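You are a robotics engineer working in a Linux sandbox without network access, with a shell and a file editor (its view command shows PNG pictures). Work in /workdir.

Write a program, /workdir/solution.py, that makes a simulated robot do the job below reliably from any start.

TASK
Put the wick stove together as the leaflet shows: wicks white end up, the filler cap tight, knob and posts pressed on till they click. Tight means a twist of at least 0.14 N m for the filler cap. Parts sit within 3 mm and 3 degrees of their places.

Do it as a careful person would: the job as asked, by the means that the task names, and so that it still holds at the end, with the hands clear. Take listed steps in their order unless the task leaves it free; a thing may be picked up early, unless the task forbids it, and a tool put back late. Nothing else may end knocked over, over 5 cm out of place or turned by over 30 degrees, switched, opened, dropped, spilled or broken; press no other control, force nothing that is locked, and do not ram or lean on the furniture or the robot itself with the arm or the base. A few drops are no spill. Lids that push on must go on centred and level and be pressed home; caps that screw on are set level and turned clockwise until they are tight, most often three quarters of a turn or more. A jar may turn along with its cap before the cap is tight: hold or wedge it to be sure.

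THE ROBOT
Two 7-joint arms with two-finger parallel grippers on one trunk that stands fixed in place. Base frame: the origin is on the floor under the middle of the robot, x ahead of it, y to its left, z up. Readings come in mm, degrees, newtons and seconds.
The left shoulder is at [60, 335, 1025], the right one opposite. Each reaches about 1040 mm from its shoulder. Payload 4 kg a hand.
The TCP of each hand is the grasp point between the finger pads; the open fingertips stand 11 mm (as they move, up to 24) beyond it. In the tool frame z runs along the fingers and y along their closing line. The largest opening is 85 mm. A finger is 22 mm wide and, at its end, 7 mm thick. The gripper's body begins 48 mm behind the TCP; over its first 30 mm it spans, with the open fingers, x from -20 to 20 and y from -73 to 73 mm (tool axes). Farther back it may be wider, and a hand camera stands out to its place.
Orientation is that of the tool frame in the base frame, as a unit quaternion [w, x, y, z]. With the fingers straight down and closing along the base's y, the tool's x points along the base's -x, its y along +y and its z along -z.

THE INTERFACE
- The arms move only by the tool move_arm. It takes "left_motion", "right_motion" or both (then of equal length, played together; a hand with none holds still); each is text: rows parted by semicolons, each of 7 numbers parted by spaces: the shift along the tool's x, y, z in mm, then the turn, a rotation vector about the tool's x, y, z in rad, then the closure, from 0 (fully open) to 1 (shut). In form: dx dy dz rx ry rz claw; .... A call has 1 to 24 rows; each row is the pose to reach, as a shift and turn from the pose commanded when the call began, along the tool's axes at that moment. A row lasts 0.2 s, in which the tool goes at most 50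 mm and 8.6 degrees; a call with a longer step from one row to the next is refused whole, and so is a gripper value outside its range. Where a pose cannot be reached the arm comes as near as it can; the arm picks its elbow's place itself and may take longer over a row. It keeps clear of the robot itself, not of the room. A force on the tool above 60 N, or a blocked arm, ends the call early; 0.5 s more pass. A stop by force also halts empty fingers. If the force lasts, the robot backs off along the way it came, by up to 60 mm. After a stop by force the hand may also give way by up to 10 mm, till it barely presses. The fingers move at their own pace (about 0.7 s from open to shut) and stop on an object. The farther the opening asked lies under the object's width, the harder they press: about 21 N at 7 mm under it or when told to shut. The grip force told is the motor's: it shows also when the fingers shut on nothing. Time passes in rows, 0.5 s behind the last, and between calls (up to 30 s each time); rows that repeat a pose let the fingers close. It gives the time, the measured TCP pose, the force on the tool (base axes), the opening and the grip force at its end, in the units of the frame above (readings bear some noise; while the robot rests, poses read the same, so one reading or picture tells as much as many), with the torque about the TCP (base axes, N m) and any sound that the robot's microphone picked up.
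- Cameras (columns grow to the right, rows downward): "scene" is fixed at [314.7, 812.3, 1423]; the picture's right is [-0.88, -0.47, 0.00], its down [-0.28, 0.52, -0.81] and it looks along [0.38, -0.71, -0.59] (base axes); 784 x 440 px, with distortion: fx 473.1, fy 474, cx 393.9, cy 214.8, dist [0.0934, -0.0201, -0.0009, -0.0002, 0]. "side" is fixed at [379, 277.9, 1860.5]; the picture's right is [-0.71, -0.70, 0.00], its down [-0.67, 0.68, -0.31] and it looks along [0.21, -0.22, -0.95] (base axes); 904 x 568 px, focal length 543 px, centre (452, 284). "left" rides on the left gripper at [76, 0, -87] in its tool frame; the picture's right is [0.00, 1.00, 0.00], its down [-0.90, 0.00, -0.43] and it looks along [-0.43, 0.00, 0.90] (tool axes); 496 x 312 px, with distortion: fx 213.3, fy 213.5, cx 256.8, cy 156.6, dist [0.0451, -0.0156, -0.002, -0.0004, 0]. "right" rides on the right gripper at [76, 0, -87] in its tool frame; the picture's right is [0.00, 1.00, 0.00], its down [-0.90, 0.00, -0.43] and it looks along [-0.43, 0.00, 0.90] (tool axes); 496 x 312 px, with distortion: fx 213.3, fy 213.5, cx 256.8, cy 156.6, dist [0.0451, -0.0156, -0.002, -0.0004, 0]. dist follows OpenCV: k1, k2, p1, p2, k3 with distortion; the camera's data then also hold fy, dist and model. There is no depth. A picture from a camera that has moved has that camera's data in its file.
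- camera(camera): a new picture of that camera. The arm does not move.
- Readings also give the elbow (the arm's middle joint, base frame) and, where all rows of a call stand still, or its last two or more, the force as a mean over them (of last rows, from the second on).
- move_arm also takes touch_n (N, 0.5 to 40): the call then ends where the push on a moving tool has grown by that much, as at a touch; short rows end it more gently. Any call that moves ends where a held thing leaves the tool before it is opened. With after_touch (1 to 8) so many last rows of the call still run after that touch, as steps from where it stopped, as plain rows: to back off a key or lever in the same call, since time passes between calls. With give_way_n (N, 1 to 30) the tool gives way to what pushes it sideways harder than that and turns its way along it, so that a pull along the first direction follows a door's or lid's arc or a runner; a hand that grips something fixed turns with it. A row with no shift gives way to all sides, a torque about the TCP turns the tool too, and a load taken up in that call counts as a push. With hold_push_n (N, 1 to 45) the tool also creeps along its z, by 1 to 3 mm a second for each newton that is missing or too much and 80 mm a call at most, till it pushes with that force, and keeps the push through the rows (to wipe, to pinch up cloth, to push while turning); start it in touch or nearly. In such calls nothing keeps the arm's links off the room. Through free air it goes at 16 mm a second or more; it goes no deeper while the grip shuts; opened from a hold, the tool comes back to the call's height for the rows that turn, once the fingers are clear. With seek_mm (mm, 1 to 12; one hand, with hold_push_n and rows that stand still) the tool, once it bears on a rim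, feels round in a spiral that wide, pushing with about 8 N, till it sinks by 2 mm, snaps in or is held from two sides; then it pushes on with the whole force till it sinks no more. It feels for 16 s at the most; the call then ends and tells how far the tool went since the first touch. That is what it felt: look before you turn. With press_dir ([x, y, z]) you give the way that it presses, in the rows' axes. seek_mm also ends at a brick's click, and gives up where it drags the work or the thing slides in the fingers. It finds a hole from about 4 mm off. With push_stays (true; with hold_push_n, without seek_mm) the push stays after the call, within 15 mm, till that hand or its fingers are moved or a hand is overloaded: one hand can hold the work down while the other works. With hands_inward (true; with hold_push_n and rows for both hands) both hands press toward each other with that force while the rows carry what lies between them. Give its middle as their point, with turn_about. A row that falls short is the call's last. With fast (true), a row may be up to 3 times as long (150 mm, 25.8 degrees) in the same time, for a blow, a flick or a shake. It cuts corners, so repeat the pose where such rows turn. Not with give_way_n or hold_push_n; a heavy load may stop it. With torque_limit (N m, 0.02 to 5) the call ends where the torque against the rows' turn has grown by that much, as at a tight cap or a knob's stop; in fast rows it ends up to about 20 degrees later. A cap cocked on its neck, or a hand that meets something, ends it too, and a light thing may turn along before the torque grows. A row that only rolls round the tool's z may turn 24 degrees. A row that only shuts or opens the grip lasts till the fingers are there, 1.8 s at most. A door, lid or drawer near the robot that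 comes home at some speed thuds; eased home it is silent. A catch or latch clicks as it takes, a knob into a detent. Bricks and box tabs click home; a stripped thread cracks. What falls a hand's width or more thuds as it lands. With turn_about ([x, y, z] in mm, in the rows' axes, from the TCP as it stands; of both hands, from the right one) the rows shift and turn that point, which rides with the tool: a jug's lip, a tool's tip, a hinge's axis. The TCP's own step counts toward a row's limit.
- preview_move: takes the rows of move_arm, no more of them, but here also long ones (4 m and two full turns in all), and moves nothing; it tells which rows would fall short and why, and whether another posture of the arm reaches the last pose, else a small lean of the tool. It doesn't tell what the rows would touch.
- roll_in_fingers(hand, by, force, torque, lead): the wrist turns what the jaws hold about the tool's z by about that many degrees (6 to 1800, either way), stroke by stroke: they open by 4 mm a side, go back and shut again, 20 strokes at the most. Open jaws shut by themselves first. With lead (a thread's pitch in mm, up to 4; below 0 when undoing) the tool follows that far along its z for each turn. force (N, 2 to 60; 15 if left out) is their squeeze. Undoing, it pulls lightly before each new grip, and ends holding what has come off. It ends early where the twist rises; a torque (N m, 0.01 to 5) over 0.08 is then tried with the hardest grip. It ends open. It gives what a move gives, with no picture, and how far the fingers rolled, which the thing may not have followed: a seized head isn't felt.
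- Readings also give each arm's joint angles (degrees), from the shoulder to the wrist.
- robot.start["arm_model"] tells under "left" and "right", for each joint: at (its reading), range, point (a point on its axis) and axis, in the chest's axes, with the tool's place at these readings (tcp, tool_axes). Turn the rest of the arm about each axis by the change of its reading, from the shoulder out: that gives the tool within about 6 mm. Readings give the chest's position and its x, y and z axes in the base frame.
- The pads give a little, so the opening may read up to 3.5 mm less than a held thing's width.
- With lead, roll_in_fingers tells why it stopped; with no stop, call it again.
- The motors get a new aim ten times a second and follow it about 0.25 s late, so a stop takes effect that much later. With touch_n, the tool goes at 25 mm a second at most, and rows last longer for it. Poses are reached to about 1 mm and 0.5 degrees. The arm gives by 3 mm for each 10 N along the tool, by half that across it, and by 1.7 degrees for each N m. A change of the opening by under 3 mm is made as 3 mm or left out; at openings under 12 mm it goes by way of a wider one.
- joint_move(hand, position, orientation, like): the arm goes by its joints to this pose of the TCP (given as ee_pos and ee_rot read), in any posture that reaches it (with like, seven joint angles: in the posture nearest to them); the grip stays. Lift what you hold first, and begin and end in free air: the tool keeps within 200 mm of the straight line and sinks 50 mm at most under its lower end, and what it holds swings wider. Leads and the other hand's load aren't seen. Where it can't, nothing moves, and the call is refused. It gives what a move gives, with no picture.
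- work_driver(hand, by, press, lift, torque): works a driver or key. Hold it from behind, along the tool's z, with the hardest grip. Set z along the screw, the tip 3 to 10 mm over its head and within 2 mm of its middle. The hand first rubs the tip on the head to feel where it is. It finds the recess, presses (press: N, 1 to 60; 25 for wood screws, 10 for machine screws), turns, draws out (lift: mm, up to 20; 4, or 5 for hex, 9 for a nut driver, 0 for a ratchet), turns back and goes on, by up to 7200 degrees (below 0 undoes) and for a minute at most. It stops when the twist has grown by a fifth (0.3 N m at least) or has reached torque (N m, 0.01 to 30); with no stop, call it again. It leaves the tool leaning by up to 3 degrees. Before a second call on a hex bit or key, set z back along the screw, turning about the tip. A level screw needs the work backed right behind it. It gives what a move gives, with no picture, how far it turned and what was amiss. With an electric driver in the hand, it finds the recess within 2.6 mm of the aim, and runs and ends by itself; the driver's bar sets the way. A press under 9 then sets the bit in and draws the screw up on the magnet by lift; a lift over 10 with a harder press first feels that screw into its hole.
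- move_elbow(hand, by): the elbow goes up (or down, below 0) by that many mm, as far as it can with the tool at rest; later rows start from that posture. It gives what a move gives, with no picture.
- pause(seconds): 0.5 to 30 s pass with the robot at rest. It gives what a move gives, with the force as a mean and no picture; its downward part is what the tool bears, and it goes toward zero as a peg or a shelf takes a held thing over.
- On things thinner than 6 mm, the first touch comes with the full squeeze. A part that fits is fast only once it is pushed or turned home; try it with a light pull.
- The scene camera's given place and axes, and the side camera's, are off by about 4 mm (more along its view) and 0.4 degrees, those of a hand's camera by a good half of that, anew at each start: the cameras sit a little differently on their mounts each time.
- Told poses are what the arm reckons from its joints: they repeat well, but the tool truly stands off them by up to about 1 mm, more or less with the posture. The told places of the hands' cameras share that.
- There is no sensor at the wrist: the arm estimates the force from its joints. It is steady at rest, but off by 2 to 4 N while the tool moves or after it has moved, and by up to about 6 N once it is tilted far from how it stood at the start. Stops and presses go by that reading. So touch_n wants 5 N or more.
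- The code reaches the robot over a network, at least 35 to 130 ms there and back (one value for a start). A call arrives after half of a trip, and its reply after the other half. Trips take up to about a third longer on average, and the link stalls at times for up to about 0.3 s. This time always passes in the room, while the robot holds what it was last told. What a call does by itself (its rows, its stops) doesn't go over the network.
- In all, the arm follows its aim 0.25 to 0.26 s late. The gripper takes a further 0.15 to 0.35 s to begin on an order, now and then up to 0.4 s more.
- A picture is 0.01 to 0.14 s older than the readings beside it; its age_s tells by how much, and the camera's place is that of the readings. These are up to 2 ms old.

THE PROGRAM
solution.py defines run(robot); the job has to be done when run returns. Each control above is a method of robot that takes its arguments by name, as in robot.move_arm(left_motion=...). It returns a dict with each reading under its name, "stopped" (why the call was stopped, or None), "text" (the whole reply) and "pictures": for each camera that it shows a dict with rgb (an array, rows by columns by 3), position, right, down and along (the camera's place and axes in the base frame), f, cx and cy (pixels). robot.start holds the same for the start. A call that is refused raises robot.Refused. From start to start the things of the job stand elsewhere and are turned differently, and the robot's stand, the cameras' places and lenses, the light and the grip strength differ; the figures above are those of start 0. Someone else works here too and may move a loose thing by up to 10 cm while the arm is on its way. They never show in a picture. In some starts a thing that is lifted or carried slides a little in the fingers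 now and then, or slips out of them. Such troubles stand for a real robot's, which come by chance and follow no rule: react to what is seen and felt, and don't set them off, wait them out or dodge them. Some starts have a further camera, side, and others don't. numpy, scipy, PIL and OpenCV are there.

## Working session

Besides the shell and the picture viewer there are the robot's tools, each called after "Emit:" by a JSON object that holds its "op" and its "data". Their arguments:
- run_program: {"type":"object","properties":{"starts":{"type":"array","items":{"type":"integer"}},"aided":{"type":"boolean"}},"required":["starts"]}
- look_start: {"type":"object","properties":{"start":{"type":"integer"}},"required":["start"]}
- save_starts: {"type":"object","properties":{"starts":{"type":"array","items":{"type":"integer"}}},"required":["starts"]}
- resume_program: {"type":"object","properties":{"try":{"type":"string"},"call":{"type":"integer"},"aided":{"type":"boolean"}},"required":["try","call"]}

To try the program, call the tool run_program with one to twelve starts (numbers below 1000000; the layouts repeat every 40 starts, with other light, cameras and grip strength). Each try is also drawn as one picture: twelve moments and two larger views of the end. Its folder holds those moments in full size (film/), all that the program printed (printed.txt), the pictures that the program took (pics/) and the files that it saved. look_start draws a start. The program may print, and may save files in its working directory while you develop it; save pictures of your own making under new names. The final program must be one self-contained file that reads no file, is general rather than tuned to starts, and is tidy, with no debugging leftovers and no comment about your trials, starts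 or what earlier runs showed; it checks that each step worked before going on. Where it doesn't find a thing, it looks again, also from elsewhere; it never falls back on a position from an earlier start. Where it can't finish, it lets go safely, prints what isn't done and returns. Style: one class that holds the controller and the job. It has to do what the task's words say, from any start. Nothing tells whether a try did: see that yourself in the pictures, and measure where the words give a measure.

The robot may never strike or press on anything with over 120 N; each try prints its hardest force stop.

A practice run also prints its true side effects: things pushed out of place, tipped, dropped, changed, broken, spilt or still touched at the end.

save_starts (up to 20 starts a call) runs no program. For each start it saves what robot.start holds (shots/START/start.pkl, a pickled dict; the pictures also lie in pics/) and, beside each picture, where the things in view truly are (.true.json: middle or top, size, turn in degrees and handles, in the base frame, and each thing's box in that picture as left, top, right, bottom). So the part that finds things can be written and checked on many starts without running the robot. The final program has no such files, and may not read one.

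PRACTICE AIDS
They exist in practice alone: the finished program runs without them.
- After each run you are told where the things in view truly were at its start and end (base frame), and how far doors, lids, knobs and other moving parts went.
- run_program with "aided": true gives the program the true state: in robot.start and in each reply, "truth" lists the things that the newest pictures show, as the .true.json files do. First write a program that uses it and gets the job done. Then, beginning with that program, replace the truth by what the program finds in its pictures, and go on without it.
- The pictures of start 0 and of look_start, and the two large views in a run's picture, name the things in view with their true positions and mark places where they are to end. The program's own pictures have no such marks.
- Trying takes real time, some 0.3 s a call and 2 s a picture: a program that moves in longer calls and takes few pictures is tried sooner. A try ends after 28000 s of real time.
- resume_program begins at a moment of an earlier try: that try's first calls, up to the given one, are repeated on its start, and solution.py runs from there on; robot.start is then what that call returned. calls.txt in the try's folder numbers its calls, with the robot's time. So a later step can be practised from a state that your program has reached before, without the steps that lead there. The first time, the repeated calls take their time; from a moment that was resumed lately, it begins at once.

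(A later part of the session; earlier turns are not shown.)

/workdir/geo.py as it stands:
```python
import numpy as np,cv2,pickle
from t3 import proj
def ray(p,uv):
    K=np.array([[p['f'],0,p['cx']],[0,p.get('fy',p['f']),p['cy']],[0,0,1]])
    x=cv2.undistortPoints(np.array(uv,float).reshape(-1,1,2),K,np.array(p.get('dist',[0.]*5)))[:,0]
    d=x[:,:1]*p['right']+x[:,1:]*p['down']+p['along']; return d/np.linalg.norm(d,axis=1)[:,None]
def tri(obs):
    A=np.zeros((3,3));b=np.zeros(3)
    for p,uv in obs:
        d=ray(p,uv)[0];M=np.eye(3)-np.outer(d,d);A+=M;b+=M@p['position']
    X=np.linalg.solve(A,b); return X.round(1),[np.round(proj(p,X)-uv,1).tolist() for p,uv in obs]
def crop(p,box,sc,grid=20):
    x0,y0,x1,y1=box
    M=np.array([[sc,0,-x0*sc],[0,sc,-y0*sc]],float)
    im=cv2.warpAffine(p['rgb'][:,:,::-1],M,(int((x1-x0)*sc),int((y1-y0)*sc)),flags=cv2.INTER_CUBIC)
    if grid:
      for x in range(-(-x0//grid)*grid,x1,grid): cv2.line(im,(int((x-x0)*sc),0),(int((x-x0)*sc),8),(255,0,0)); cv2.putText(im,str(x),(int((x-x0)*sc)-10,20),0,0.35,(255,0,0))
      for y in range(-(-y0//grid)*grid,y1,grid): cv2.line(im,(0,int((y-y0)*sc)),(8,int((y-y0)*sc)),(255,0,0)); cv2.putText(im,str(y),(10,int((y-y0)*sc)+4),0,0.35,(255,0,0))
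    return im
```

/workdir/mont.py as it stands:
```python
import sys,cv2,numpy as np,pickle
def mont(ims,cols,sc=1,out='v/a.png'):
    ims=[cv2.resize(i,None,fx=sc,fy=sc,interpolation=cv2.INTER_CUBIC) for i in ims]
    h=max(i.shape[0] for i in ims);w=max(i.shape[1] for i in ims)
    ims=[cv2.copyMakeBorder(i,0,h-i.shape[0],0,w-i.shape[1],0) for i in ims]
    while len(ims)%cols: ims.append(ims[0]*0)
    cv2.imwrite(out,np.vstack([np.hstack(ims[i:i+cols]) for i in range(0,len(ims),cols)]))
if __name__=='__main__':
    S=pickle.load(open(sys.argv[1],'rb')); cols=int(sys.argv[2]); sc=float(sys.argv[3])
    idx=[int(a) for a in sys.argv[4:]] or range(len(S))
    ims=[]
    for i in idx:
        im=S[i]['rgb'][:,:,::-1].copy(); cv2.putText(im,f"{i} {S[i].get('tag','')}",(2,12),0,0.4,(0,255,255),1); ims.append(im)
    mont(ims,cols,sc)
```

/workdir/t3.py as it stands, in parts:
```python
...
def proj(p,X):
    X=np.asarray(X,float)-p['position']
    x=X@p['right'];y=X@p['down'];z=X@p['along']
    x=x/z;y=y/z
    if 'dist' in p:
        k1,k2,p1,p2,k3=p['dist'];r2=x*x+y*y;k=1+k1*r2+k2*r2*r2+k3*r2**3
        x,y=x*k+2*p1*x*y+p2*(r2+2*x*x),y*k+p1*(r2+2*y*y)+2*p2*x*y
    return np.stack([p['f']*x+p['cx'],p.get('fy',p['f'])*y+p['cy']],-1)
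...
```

```bash
cd /workdir; grep -E "^(left|right) t|SHORT|stopped|touch" runs/006_start17/printed.txt | sed -e 's/ F .* J / J /' | cut -c1-220 | head -48; python3 mont.py runs/006_start17/shots.pkl 4 1 28 29 30 31 32 33 34 35 37 38 39 40 41 7 9 4
```

```text
right t 4.9 go [ 380. -380. 1100.] err [ 0.  -0.8  0.2] [-0.1  0.1  0.2] J [-73.1, 31.8, -102.7, 93.4, 30.9, 93.8, 150.3] None []
left t 7.4 go [ 480.    0. 1050.] err [-0.1  0.7  0.1] [-0.1 -0.  -0. ] J [21.1, 35.6, -34.5, 61.7, 19.2, 88.0, 128.9] None []
left t 8.6 go [544.3 -17.  961.8] err [ 0.2 -0.2  0.7] [-0.2 -0.  -0. ] J [22.2, 47.2, -32.0, 56.2, 22.9, 82.5, 131.4] None []
left t 10.6 go [521.3 -17.  934.8] err [-0.3 -0.4  1. ] [-0.1  0.   0.1] J [28.4, 35.0, -25.6, 86.1, 36.6, 53.7, 111.8] None []
left t 12.5 go [582.5 -17.  913.3] err [ 0.3 -0.4  1.7] [ 0.2 -0.1  0.3] J [24.9, 67.7, -31.9, 21.0, 19.8, 106.4, 142.7] None []
left t 14.7 go [548.1 -30.9 932.4] err [ 0.2 -0.2  0.7] [0.  0.2 0.1] J [32.9, 46.8, -18.6, 59.5, 23.5, 76.6, 83.4] None []
left t 16.5 go [562.  -34.7 961.8] err [ 0.2  0.4 -0.2] [-0.2 -0.  -0.3] J [30.5, 47.8, -13.3, 50.2, 9.5, 82.6, 49.0] None []
left t 18.4 go [562.    3.5 913.3] err [-0.1 -1.1 -0.4] [ 0.1 -0.1  0.3] J [14.7, 42.5, -21.1, 74.1, 0.8, 57.4, 60.3] None []
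left t 21.0 go [562.8 -17.8 944.1] err [0.4 0.4 0.6] [-0.   0.1  0.2] J [32.4, 41.7, -3.2, 64.3, 1.3, 68.5, 10.1] None []
left t 22.9 go [571.3 -17.  943.6] err [0.4 0.2 0.3] [-0.2  0.1 -0. ] J [37.2, 46.6, 7.5, 54.6, -5.4, 78.4, -31.0] None []
left t 24.2 go [541.5 -17.  913.3] err [0.2 0.5 0.2] [ 0.  -0.1 -0. ] J [48.2, 37.0, 12.6, 81.9, 2.6, 49.8, -40.3] None []
left t 25.4 go [530.8 -17.  908.8] err [0.6 0.6 0.6] [ 0.1 -0.1  0.1] J [58.5, 34.1, 20.1, 93.5, 10.5, 35.7, -51.0] None []
left t 26.6 go [530.8 -17.  988.8] err [0.2 0.3 0.9] [-0.   0.2  0.1] J [58.3, 28.3, 19.6, 86.7, 10.5, 47.6, -48.1] None []
left t 28.6 go [562.8 -16.2 944.1] err [ 0.6 -0.3  0.5] [-0.  -0.   0.1] J [46.7, 46.1, 22.0, 57.6, -10.7, 77.4, -73.9] None []
left t 30.4 go [562.   -7.7 943.6] err [0.7 0.6 0.4] [ 0.1 -0.1 -0.2] J [46.5, 46.8, 29.4, 57.8, -20.9, 80.1, -111.7] None []
left t 31.6 go [562.  -37.5 913.3] err [0.5 0.5 0.3] [ 0.1  0.2 -0.1] J [50.6, 60.6, 32.8, 36.6, -14.9, 95.8, -121.4] None []
left t 34.7 go [ 480.    0. 1050.] err [0.  0.8 0. ] [ 0.   0.2 -0. ] J [43.7, 31.4, 10.8, 63.4, -5.5, 85.6, -34.1] None []
left t 37.8 go [ 380.  380. 1100.] err [ 0.6 -0.2  0.6] [ 0.   0.1 -0.1] J [13.8, 1.1, 23.6, 95.5, -0.5, 83.5, 9.8] None []
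right t 40.2 go [ 480.    0. 1050.] err [ 0.2  0.4 -0.8] [0.5 0.2 0.3] J [11.8, 44.2, -63.4, 60.7, 38.7, 94.9, 116.4] None []
right t 41.3 go [544.3 -17.  961.8] err [ 0.  -0.1  0.5] [-0.1  0.3 -0. ] J [8.6, 53.0, -61.2, 61.2, 43.8, 87.6, 121.2] None []
right t 42.7 go [521.3 -17.  934.8] err [ 0.2 -0.5  0.3] [0.2 0.2 0.1] J [8.6, 41.9, -56.2, 90.3, 57.5, 63.7, 98.9] None []
right t 44.5 go [582.5 -17.  913.3] err [ 0.3 -0.3 -0.2] [-0.2 -0.1 -0.3] J [15.7, 68.1, -58.3, 31.7, 41.4, 104.6, 136.1] None []
right t 46.7 go [548.1 -30.9 932.4] err [-0.2  0.2  0.6] [ 0.  -0.2 -0.1] J [-2.8, 53.5, -70.9, 79.3, 53.9, 72.5, 157.3] None []
right t 48.6 go [562.  -34.7 961.8] err [ -6.3   1.5 -14.1] [ 1.5 -4.2 20.6] J [1.9, 76.0, -108.6, 68.8, 84.2, 108.2, 175.4] None []
   SHORT  out of reach, approached as far as the arm can: row 4 (row 4: joint 7 at its end (1 is at the shoulder); short by 4.0 mm and 6.0 degrees)
right t 49.6 go [562.    3.5 913.3] err [ -6.7 -35.7  33.8] [ -1.1 -18.8  20.3] J [5.3, 81.9, -120.1, 68.6, 94.9, 117.4, 175.3] None []
   SHORT  of reach, approached as far as the arm can: row 1 (row 1: joint 6, 7 at its end (1 is at the shoulder); short by 11.0 mm and 6.0 degrees)
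right t 50.4 go [562.8 -17.8 944.1] err [ -8.3 -14.2   2.7] [-0.2 -7.4 65. ] J [5.3, 81.9, -119.9, 68.8, 94.7, 117.3, 175.6] None []
   SHORT t of reach, approached as far as the arm can: row 1 (row 1: joint 6, 7 at its end (1 is at the shoulder); short by 2.0 mm and 7.0 degrees)
right t 51.3 go [571.3 -17.  943.6] err [-16.8 -15.    3.3] [  3.5  -1.7 109.9] J [5.3, 81.9, -120.0, 68.8, 94.7, 117.3, 175.6] None []
   SHORT t of reach, approached as far as the arm can: row 1 (row 1: joint 6, 7 at its end (1 is at the shoulder); short by 2.0 mm and 8.0 degrees)
right t 52.1 go [541.5 -17.  913.3] err [ 11.8 -15.4  33.4] [-10.4 -11.2 109.6] J [5.2, 81.9, -119.8, 69.5, 94.8, 117.3, 175.1] None []
   SHORT t of reach, approached as far as the arm can: row 1 (row 1: joint 6, 7 at its end (1 is at the shoulder); short by 2.0 mm and 8.0 degrees)
right t 53.0 go [530.8 -17.  908.8] err [ 21.7 -14.9  38.1] [-19.9 -18.  108.2] J [5.3, 81.9, -119.8, 69.6, 94.7, 117.3, 175.4] None []
   SHORT t of reach, approached as far as the arm can: row 1 (row 1: joint 6, 7 at its end (1 is at the shoulder); short by 3.0 mm and 8.0 degrees)
right t 53.8 go [530.8 -17.  988.8] err [ 20.5 -15.6 -43.1] [-20.  -18.2 108.1] J [5.1, 82.0, -119.8, 70.1, 94.6, 117.3, 175.1] None []
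   SHORT t of reach, approached as far as the arm can: row 1 (row 1: joint 6, 7 at its end (1 is at the shoulder); short by 3.0 mm and 8.0 degrees)
right t 54.7 go [562.8 -16.2 944.1] err [-11.6 -16.2   1.6] [ -2.3  -0.8 154.2] J [5.1, 82.0, -119.8, 70.1, 94.6, 117.3, 175.1] None []
   SHORT t of reach, approached as far as the arm can: row 1 (row 1: joint 6, 7 at its end (1 is at the shoulder); short by 1.0 mm and 8.0 degrees)
right t 59.6 go [562.   -7.7 943.6] err [-0.1  0.   1. ] [-0.3 -0.3 -0.3] J [7.1, 64.5, -82.1, 59.0, 64.3, 96.3, 24.5] None []
right t 60.6 go [562.  -37.5 913.3] err [-0.3  0.6  1.1] [-0.2 -0.1 -0.3] J [-9.9, 69.1, -90.0, 76.5, 63.9, 80.5, 23.0] None []
right t 63.7 go [ 480.    0. 1050.] err [-0.5 -0.1  0.1] [-0.1  0.3 -0.1] J [9.8, 46.8, -71.3, 61.6, 44.4, 96.9, -66.7] None []
right t 66.8 go [ 380. -380. 1100.] err [ 1.4 -0.2  0. ] [ 0.   0.3 -0.2] J [-67.9, 40.3, -110.4, 93.5, 38.2, 100.0, -39.9] None []
left t 69.9 go [420.  50. 900.] err [0.7 1.  1.4] [ 0.   0.1 -0.1] J [44.4, 28.5, 9.9, 97.6, -5.7, 54.3, -32.5] None []
left t 71.8 go [420.  50. 800.] err [0.4 0.2 0.2] [ 0.1  0.1 -0.1] J [43.1, 38.2, 8.0, 103.4, -7.7, 38.9, -31.0] None []
left t 73.4 go [420.  50. 800.] err [0.3 0.3 0.1] [ 0.1  0.1 -0.1] J [43.1, 38.2, 8.0, 103.4, -7.7, 38.9, -30.9] None []
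left t 75.5 go [420.  50. 800.] err [0.3 0.3 0.1] [ 0.1  0.1 -0.1] J [43.1, 38.2, 8.0, 103.4, -7.7, 38.9, -30.9] None []
left t 77.5 go [420.  50. 800.] err [0.3 0.3 0.1] [ 0.1  0.1 -0.1] J [43.1, 38.2, 8.0, 103.4, -7.7, 38.9, -30.9] None []
```

View /workdir/v/a.png

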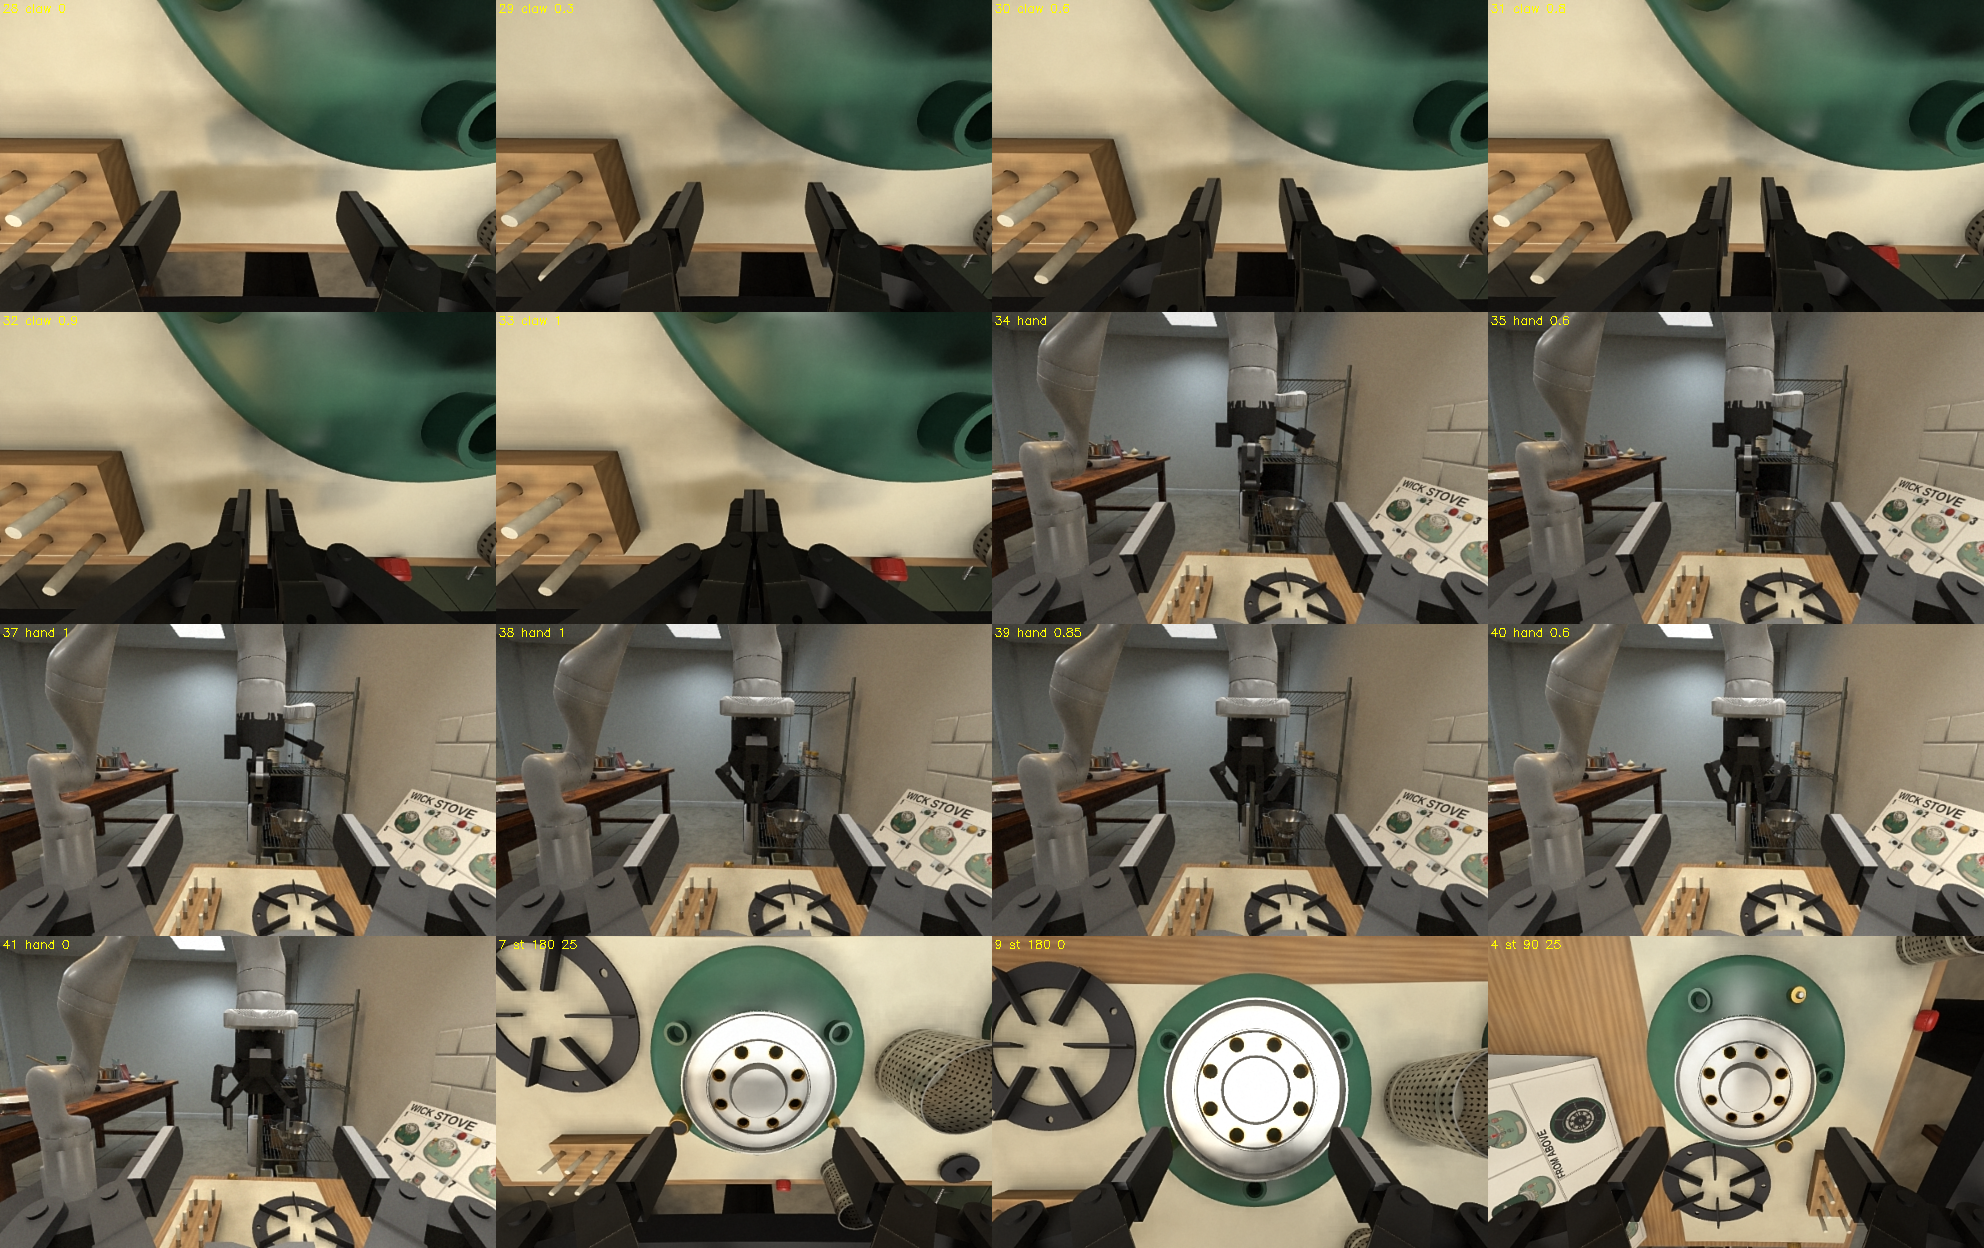

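```bash
cd /workdir; grep -E -A22 "go \[420.  50. 740" runs/006_start17/printed.txt | cut -c1-250 | grep -v "^right_"; cat > m2.py <<'E'
from geo import *
from mont import mont
S=pickle.load(open('runs/006_start17/shots.pkl','rb'))
def plane(p,o,a,b,ra,rb,sc,grid=20):
    A,Bb=np.meshgrid(np.arange(ra[0],ra[1],1/sc),np.arange(rb[0],rb[1],1/sc))
    uv=proj(p,o+A[...,None]*a+Bb[...,None]*b).astype(np.float32)
    im=cv2.remap(p['rgb'][:,:,::-1],uv[...,0],uv[...,1],cv2.INTER_CUBIC)
    im=(255*(im/255.)**0.55).astype(np.uint8)
    o=im.copy()
    for x in range(-(-ra[0]//grid)*grid,ra[1],grid): cv2.line(o,(int((x-ra[0])*sc),0),(int((x-ra[0])*sc),im.shape[0]),(255,255,0)); cv2.putText(im,str(x),(int((x-ra[0])*sc)-8,10),0,0.35,(0,0,255))
    for y in range(-(-rb[0]//grid)*grid,rb[1],grid): cv2.line(o,(0,int((y-rb[0])*sc)),(im.shape[1],int((y-rb[0])*sc)),(255,255,0)); cv2.putText(im,str(y),(2,int((y-rb[0])*sc)+4),0,0.35,(0,0,255))
    return cv2.addWeighted(im,0.8,o,0.2,0)
if __name__=='__main__':
  ims=[]
  for i,ax in ((35,0),(38,1),(40,1),(41,1)):
    p=S[i];t,R=p['other']
    ims.append(plane(p,t,R[:,ax],R[:,2],(-90,110) if ax==0 else (-90,90),(-220,40),2.5))
  mont(ims,4)
E
python3 m2.py
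```

```text
left t 86.3 go [420.  50. 740.] err [ 0.8  0.5 25.4] [ 0.1  0.1 -0.1] F [0.2, 1.1, 0.1] M [-0.09, 0.04, 0.27] w 0.0 16.0 J [42.5, 42.2, 7.2, 104.4, -8.4, 34.0, -30.3] stopped in row 2 (left hand): the force on the tool changed by as much as was asked
   SHORT  about the tool's z of: [270.0, -190.0]
chest position: [0.1, -0.1, 1024.7]
chest axes: [[1.0, 0.0, 0.0], [0.0, 1.0, 0.0], [0.0, 0.0, 1.0]]
stopped in row 2 (left hand): the force on the tool changed by as much as was asked; the commanded pose now lies on the row's line, as far along as the tool got
t: 86.3
left_ee_pos: [420.8, 50.5, 765.4]
left_ee_rot: [-0.001, 1.0, 0.001, 0.001]
left_contact_force: [0.2, 1.1, 0.1]
left_moment: [-0.09, 0.04, 0.27]
left_grip_width: 0.0
left_finger_force: 16.0
left_joint angles: [42.5, 42.2, 7.2, 104.4, -8.4, 34.0, -30.3]
left_elbow: [273.0, 142.9, 1336.0]
left joints allow a turn about the tool's z of: [270.0, -190.0]
```

View /workdir/v/a.png

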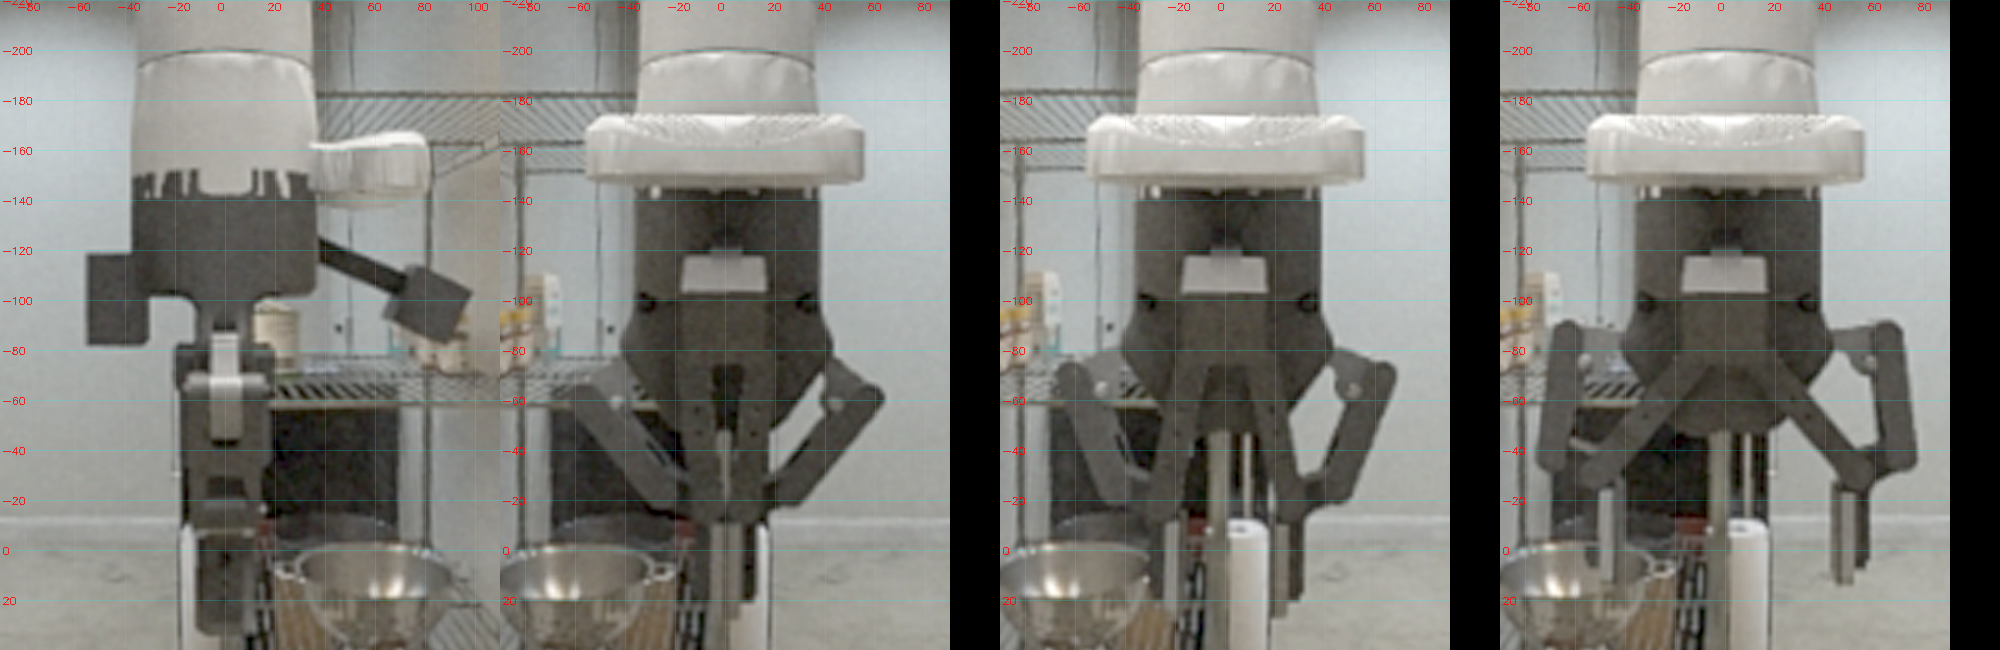

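```bash
cd /workdir; cat > meas.py <<'E'
# measuring tool: free-form circles fitted over many views
from geo import *
from scipy.optimize import least_squares
from scipy.spatial.transform import Rotation as Rot
from scipy import ndimage as ndi
from mont import mont
def camx(p,d):
    if 'pose' not in p: return p
    R=p['pose'][1]; q=dict(p); Q=R@Rot.from_rotvec(d[3:]/1000).as_matrix()@R.T
    q['position']=p['position']+R@d[:3]
    for k in ('right','down','along'): q[k]=Q@p[k]
    return q
def search(img,u,n,rng,sig=0.7,pol=None):
    s=np.arange(-rng-3,rng+3.01,0.5); t=np.stack([-n[:,1],n[:,0]],1); acc=0
    for k in (-1,0,1):
        g=(u[:,None]+k*t[:,None]+s[None,:,None]*n[:,None]).astype(np.float32)
        acc=acc+cv2.remap(img,g[...,0],g[...,1],cv2.INTER_CUBIC,borderMode=cv2.BORDER_REPLICATE)/3
    d=ndi.gaussian_filter1d(acc,sig*2,axis=1,order=1)*2
    m=np.linalg.norm(d,axis=2) if pol is None else np.maximum(0,d.sum(2)*pol/1.7)
    pk=np.zeros_like(m); pk[:,1:-1]=m[:,1:-1]*((m[:,1:-1]>=m[:,:-2])&(m[:,1:-1]>m[:,2:]))
    pk=pk*(np.abs(s)<=rng)*np.exp(-0.5*(s/rng)**2)
    i=np.clip(pk.argmax(1),1,len(s)-2); r=np.arange(len(u))
    a,b,c=m[r,i-1],m[r,i],m[r,i+1]
    return s[i]+0.25*(a-c)/np.minimum(a-2*b+c,-1e-6),pk[r,i]
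def circ(x,y,z,r,n):
    a=np.arange(n)*2*np.pi/n; o=np.stack([np.cos(a),np.sin(a),0*a],1)
    return np.array([x,y,z])+r*o,np.stack([-o[:,1],o[:,0],0*a],1),o
def fit(views,P,curves,free,vis=None,ranges=(3,2,1.5,1.2,1.2),cam=None,fixcam=False,quiet=False):
    """curves(P,campos)->list of (X,T,mask)"""
    imgs=[v['rgb'].astype(np.float32) for v in views]
    cam=np.zeros(6) if cam is None else np.array(cam,float)
    def unpack(x): return {**P,**dict(zip(free,x[6:]))},(cam if fixcam else x[:6])
    x=np.r_[cam,[P[k] for k in free]]; x0=x.copy()
    def cat(Q,v):
        c=curves(Q,v['position']); return [np.concatenate([k[j] for k in c]) for j in range(3)]
    for rng in ranges:
        obs=[];Q,d=unpack(x)
        for v,im in zip(views,imgs):
            c=camx(v,d);X,T,ok=cat(Q,c);u=proj(c,X);t=proj(c,X+0.1*T)-u;t/=np.linalg.norm(t,axis=1)[:,None]+1e-12
            n=np.stack([t[:,1],-t[:,0]],1)
            ok=ok&(u[:,0]>4)&(u[:,0]<im.shape[1]-4)&(u[:,1]>4)&(u[:,1]<im.shape[0]-4)
            if 'pose' in v: ok&=~((u[:,1]>185)&(np.abs(u[:,0]-256)>65))&(u[:,1]<285)
            o,m=search(im,u,n,rng);ok&=m>4
            obs.append((ok,u+o[:,None]*n,n))
        def res(x):
            Q,d=unpack(x);r=[x[:6]/2,(x[6:]-x0[6:])/5]
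            for v,(ok,e,n) in zip(views,obs):
                c=camx(v,d);r.append(((proj(c,cat(Q,c)[0])-e)*n).sum(1)[ok])
            return np.concatenate(r)
        s=least_squares(res,x,loss='cauchy',f_scale=0.4,max_nfev=8);x=s.x
    Q,d=unpack(x)
    if not quiet: print('cam',d.round(2),'med',np.median(np.abs(s.fun)).round(3),len(s.fun),{k:round(float(Q[k]),2) for k in free})
    return Q,d
def draw(v,d,Q,curves,sc=4,half=100,c0=None):
    c=camx(v,d);C=curves(Q,c['position']);U=np.concatenate([proj(c,k[0][k[2]]) for k in C])
    m=U.mean(0).astype(int) if c0 is None else proj(c,c0).astype(int)
    im=crop(v,(m[0]-half,m[1]-half,m[0]+half,m[1]+half),sc,0)
    for u in U: cv2.circle(im,tuple(((u-m+half)*sc*16).astype(int)),16,(0,0,255),-1,cv2.LINE_AA,4)
    return im
def occl(X,cam,solids):
    ok=np.ones(len(X),bool);D=cam-X
    for x,y,ri,ro,z0,z1 in solids:
        with np.errstate(all='ignore'):
            ta,tb=(z0+.3-X[:,2])/D[:,2],(z1-.3-X[:,2])/D[:,2];lo=np.maximum(np.minimum(ta,tb),0);hi=np.minimum(np.maximum(ta,tb),1)
        p=X[:,:2]-[x,y];d=D[:,:2]
        tc=np.clip(-(p*d).sum(1)/(d*d).sum(1),lo,hi)
        f=lambda t:np.linalg.norm(p+t[:,None]*d,axis=1)
        ok&=~((lo<hi)&(f(tc)<ro-.3)&(np.maximum(f(lo),f(hi))>ri+.3))
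    return ok
E
cat > m3.py <<'E'
from meas import *
S=pickle.load(open('runs/006_start17/shots.pkl','rb'))
P=dict(x=562,y=-17,yaw=0,zrim=856,Rrim=67.5,zfl=848,Rh=36,rh=5.5,zb=855,rb=26,zs=854,rs=43,sr=90,sz=818,sro=10,sri=6.5,nx=-48,ny=83,nz=837,nr=9,px=-48,py=-83,pz=839,pr=2.8,qz=829,qr=6)
def curves(P,cam):
    x,y=P['x'],P['y'];w=np.radians(P['yaw']);C=[]
    loc=lambda a,b:(x+a*np.cos(w)-b*np.sin(w),y+a*np.sin(w)+b*np.cos(w))
    pol=lambda r,a:loc(r*np.cos(np.radians(a)),r*np.sin(np.radians(a)))
    C.append(circ(x,y,P['zrim'],P['Rrim'],80));C.append(circ(x,y,P['zb'],P['rb'],40));C.append(circ(x,y,P['zs'],P['rs'],50))
    for k in range(8): C.append(circ(*pol(P['Rh'],22.5+45*k),P['zfl'],P['rh'],14))
    for k in range(3):
        C.append(circ(*pol(P['sr'],60+120*k),P['sz'],P['sro'],20));C.append(circ(*pol(P['sr'],60+120*k),P['sz'],P['sri'],16))
    C.append(circ(*loc(P['nx'],P['ny']),P['nz'],P['nr'],24))
    C.append(circ(*loc(P['px'],P['py']),P['pz'],P['pr'],10));C.append(circ(*loc(P['px'],P['py']),P['qz'],P['qr'],16))
    sol=[(x,y,0,P['Rrim'],P['zfl']-3,P['zfl']),(x,y,P['Rrim']-2,P['Rrim'],P['zfl'],P['zrim']),(x,y,0,P['rb'],P['zfl'],P['zb']),(x,y,P['rs'],P['rs']+3,P['zfl'],P['zs'])]
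    return [(X,T,occl(X,cam,sol)) for X,T,o in C]
if __name__=='__main__':
    V=S[:14]
    Q,d=fit(V,P,curves,['x','y','yaw'],ranges=(5,4,3))
    Q,d=fit(V,Q,curves,list(P),cam=d)
    pickle.dump((Q,d),open('stove17.pkl','wb'))
    mont([draw(V[i],d,Q,curves,3.2) for i in (1,2,3,5,9,13)],3)
E
time python3 m3.py
```

```text
cam [-3.19 -0.    4.6   4.34  2.56 -0.06] med 0.884 5231 {'x': 562.78, 'y': -20.1, 'yaw': 0.14}
cam [-3.55 -0.23  4.59  5.15  0.21 -4.44] med 0.264 5114 {'x': 563.11, 'y': -21.01, 'yaw': 0.28, 'zrim': 857.67, 'Rrim': 67.69, 'zfl': 849.73, 'Rh': 37.88, 'rh': 5.69, 'zb': 853.26, 'rb': 26.52, 'zs': 858.23, 'rs': 43.23, 'sr': 89.84, 'sz': 820.64, 'sro': 7.75, 'sri': 7.75, 'nx': -48.06, 'ny': 82.81, 'nz': 839.13, 'nr': 8.63, 'px': -48.01, 'py': -82.93, 'pz': 839.24, 'pr': 3.26, 'qz': 830.84, 'qr': 6.6}
real	1m13.688s
user	1m18.753s
sys	0m0.146s
```

View /workdir/v/a.png

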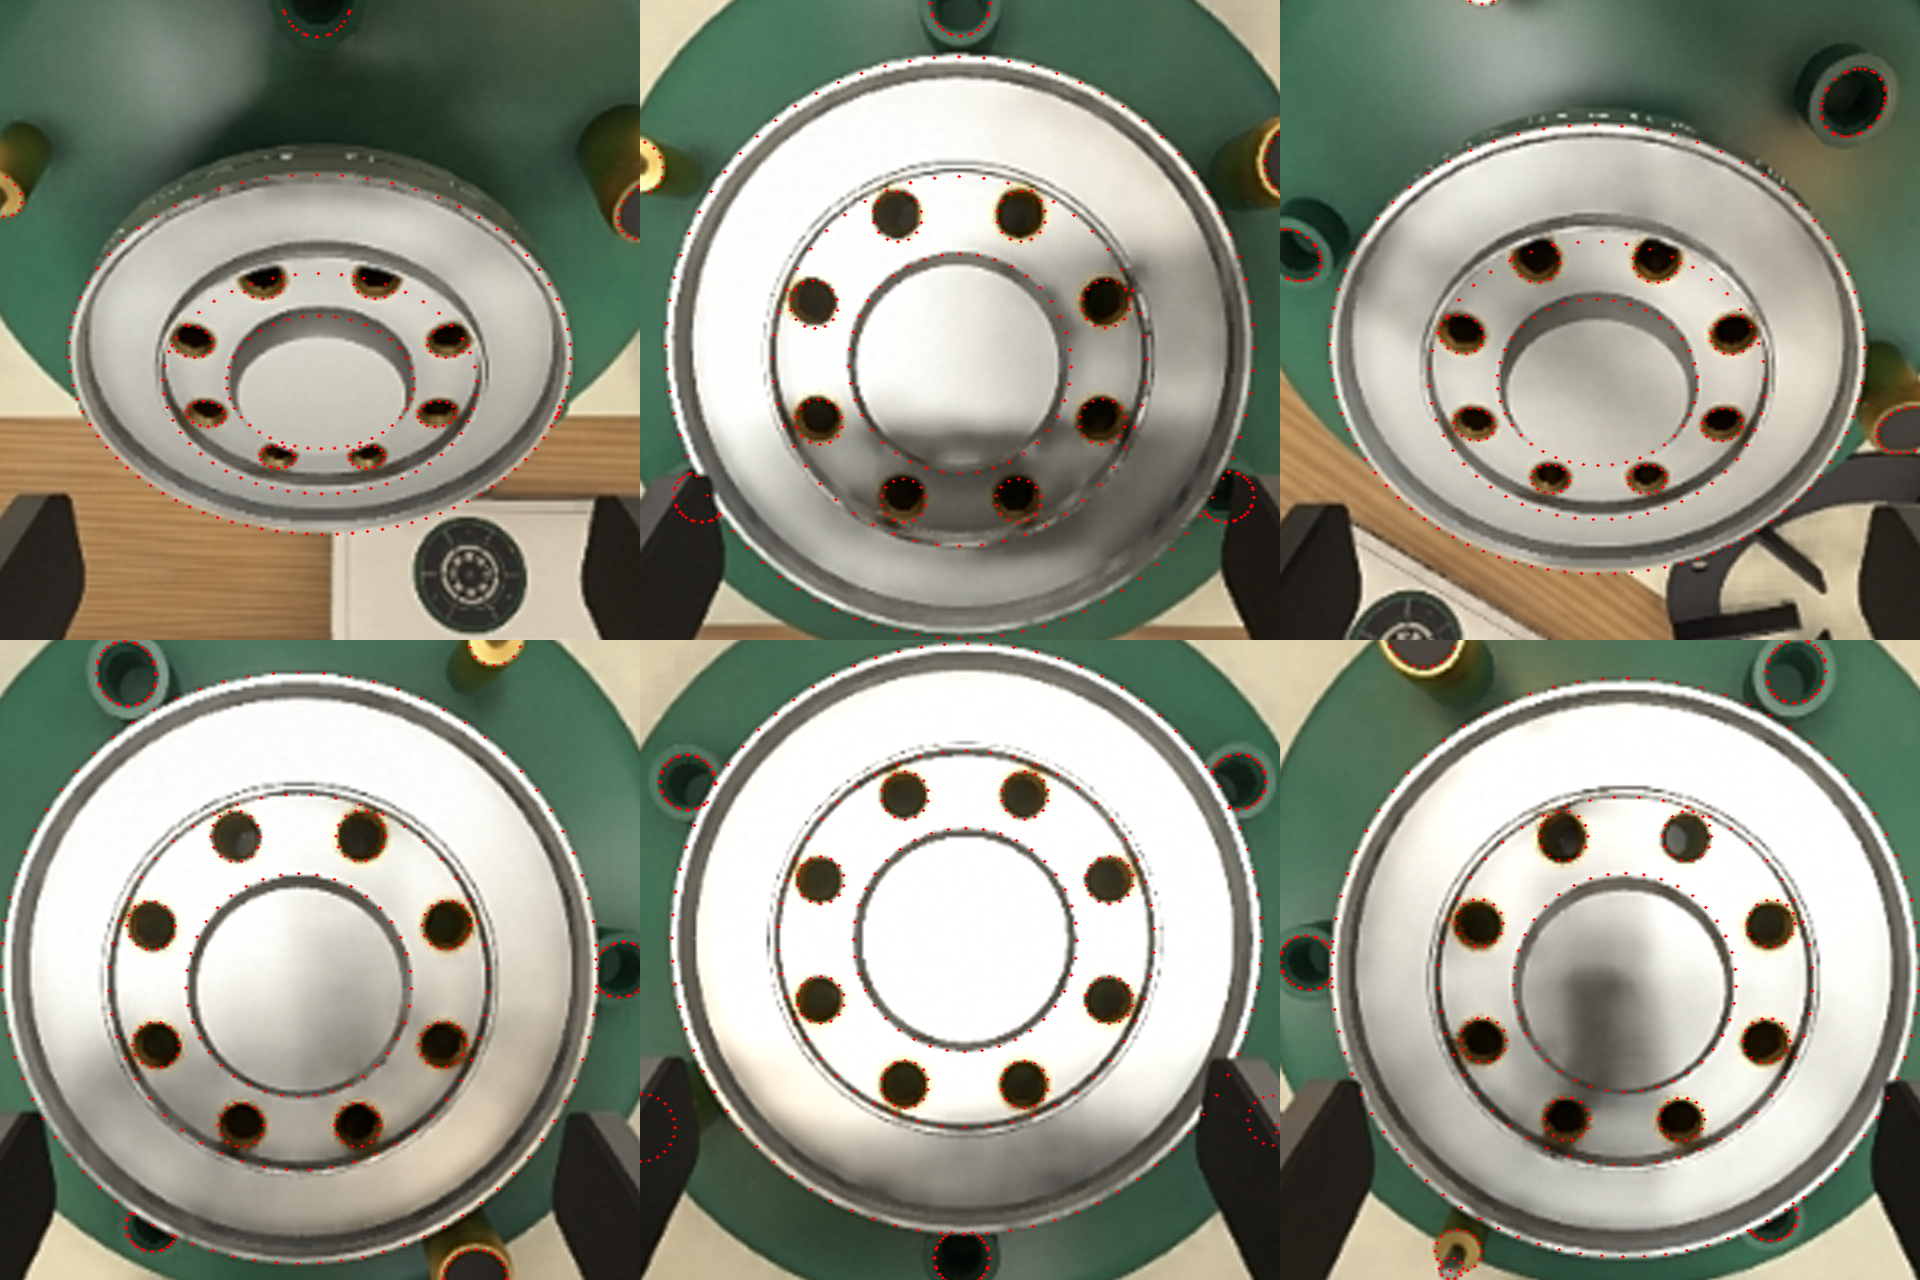

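```bash
cd /workdir; sed -i 's/^def occl(X,cam,solids):/def occl(X,cam,solids):\n    if cam is None: return np.ones(len(X),bool)/; s/def cat(Q,v):/def cat(Q,v,vis=True):/; s/c=curves(Q,v\[.position.\]); return/c=curves(Q,v["position"] if vis else None); return/' meas.py
python3 - <<'E'
s=open('meas.py').read()
s=s.replace("Q,d=unpack(x);r=[x[:6]/2,(x[6:]-x0[6:])/5]","Q,d=unpack(x);r=[x[:6]/2,(x[6:]-x0[6:])/5];XX=None if viewdep else cat(Q,views[0],False)[0]").replace("proj(c,cat(Q,c)[0])-e","proj(c,cat(Q,c)[0] if viewdep else XX)-e").replace("quiet=False):","quiet=False,viewdep=False):")
open('meas.py','w').write(s)
E
cat > m3.py <<'E'
from meas import *
S=pickle.load(open('runs/006_start17/shots.pkl','rb'))
P=dict(x=563.1,y=-21,yaw=0.28,zrim=857.7,Rrim=67.7,Rrimi=65.7,Rfl=64.5,zfl=849.7,Rh=37.9,rh=5.7,zb=857.5,rb=25.5,rb0=26.5,zs=854.7,rs=46,rs0=46.8,rsi=45,sr=90,sz=820.6,sro=10.3,sri=7.7,nx=-48,ny=83,nz=839,nr=8.4,nro=10,px=-48,py=-83,pz=840,pr=3,qz=830.8,qr=6.6)
def curves(P,cam):
    x,y=P['x'],P['y'];w=np.radians(P['yaw']);C=[]
    loc=lambda a,b:(x+a*np.cos(w)-b*np.sin(w),y+a*np.sin(w)+b*np.cos(w))
    pol=lambda r,a:loc(r*np.cos(np.radians(a)),r*np.sin(np.radians(a)))
    for z,r in (('zrim','Rrim'),('zrim','Rrimi'),('zfl','Rfl'),('zb','rb'),('zfl','rb0'),('zs','rs'),('zfl','rs0'),('zfl','rsi')): C.append(circ(x,y,P[z],P[r],50))
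    for k in range(8): C.append(circ(*pol(P['Rh'],22.5+45*k),P['zfl'],P['rh'],14))
    for k in range(3):
        C.append(circ(*pol(P['sr'],60+120*k),P['sz'],P['sro'],20));C.append(circ(*pol(P['sr'],60+120*k),P['sz'],P['sri'],16))
    C.append(circ(*loc(P['nx'],P['ny']),P['nz'],P['nr'],24));C.append(circ(*loc(P['nx'],P['ny']),P['nz'],P['nro'],24))
    C.append(circ(*loc(P['px'],P['py']),P['pz'],P['pr'],10));C.append(circ(*loc(P['px'],P['py']),P['qz'],P['qr'],16))
    sol=[(x,y,0,P['Rrim'],P['zfl']-3,P['zfl']),(x,y,P['Rrimi'],P['Rrim'],P['zfl'],P['zrim']),(x,y,0,P['rb'],P['zfl'],P['zb']),(x,y,P['rsi'],P['rs0'],P['zfl'],P['zs'])]
    return [(X,T,occl(X,cam,sol)) for X,T,o in C]
if __name__=='__main__':
    V=S[:14]
    Q,d=fit(V,P,curves,list(P),cam=[-3.55,-0.23,4.59,5.15,0.21,-4.44],ranges=(1.5,1.2,1,1))
    pickle.dump((Q,d),open('stove17.pkl','wb'))
    mont([draw(V[i],d,Q,curves,4.3,75,[563,-21,850]) for i in (1,3,13)]+[draw(V[i],d,Q,curves,10.7,30,c) for i,c in ((3,[515,62,835]),(3,[473,-21,820]),(1,[515,-104,835]))],3)
    Q2,d2=fit([S[i] for i in (14,15,16,17,18,19,20,26,27)],Q,curves,['x','y','yaw'],ranges=(6,5,4,3,2,1.5,1.2))
E
time python3 m3.py
```

```text
cam [-3.51 -0.04  3.96  6.21  0.89 -4.69] med 0.282 7611 {'x': 563.08, 'y': -21.03, 'yaw': 0.31, 'zrim': 857.83, 'Rrim': 67.85, 'Rrimi': 66.04, 'Rfl': 64.84, 'zfl': 850.0, 'Rh': 37.94, 'rh': 5.7, 'zb': 856.03, 'rb': 26.13, 'rb0': 26.39, 'zs': 854.24, 'rs': 45.2, 'rs0': 46.58, 'rsi': 44.51, 'sr': 90.05, 'sz': 820.74, 'sro': 10.65, 'sri': 7.77, 'nx': -48.11, 'ny': 82.75, 'nz': 839.32, 'nr': 8.66, 'nro': 10.19, 'px': -48.13, 'py': -83.1, 'pz': 839.35, 'pr': 3.31, 'qz': 830.99, 'qr': 6.63}
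cam [ -0.89  -4.15  -1.27  -6.78  -2.65 -26.11] med 0.249 4458 {'x': 564.52, 'y': -21.5, 'yaw': 1.28}
real	0m3.927s
user	0m6.601s
sys	0m0.113s
```

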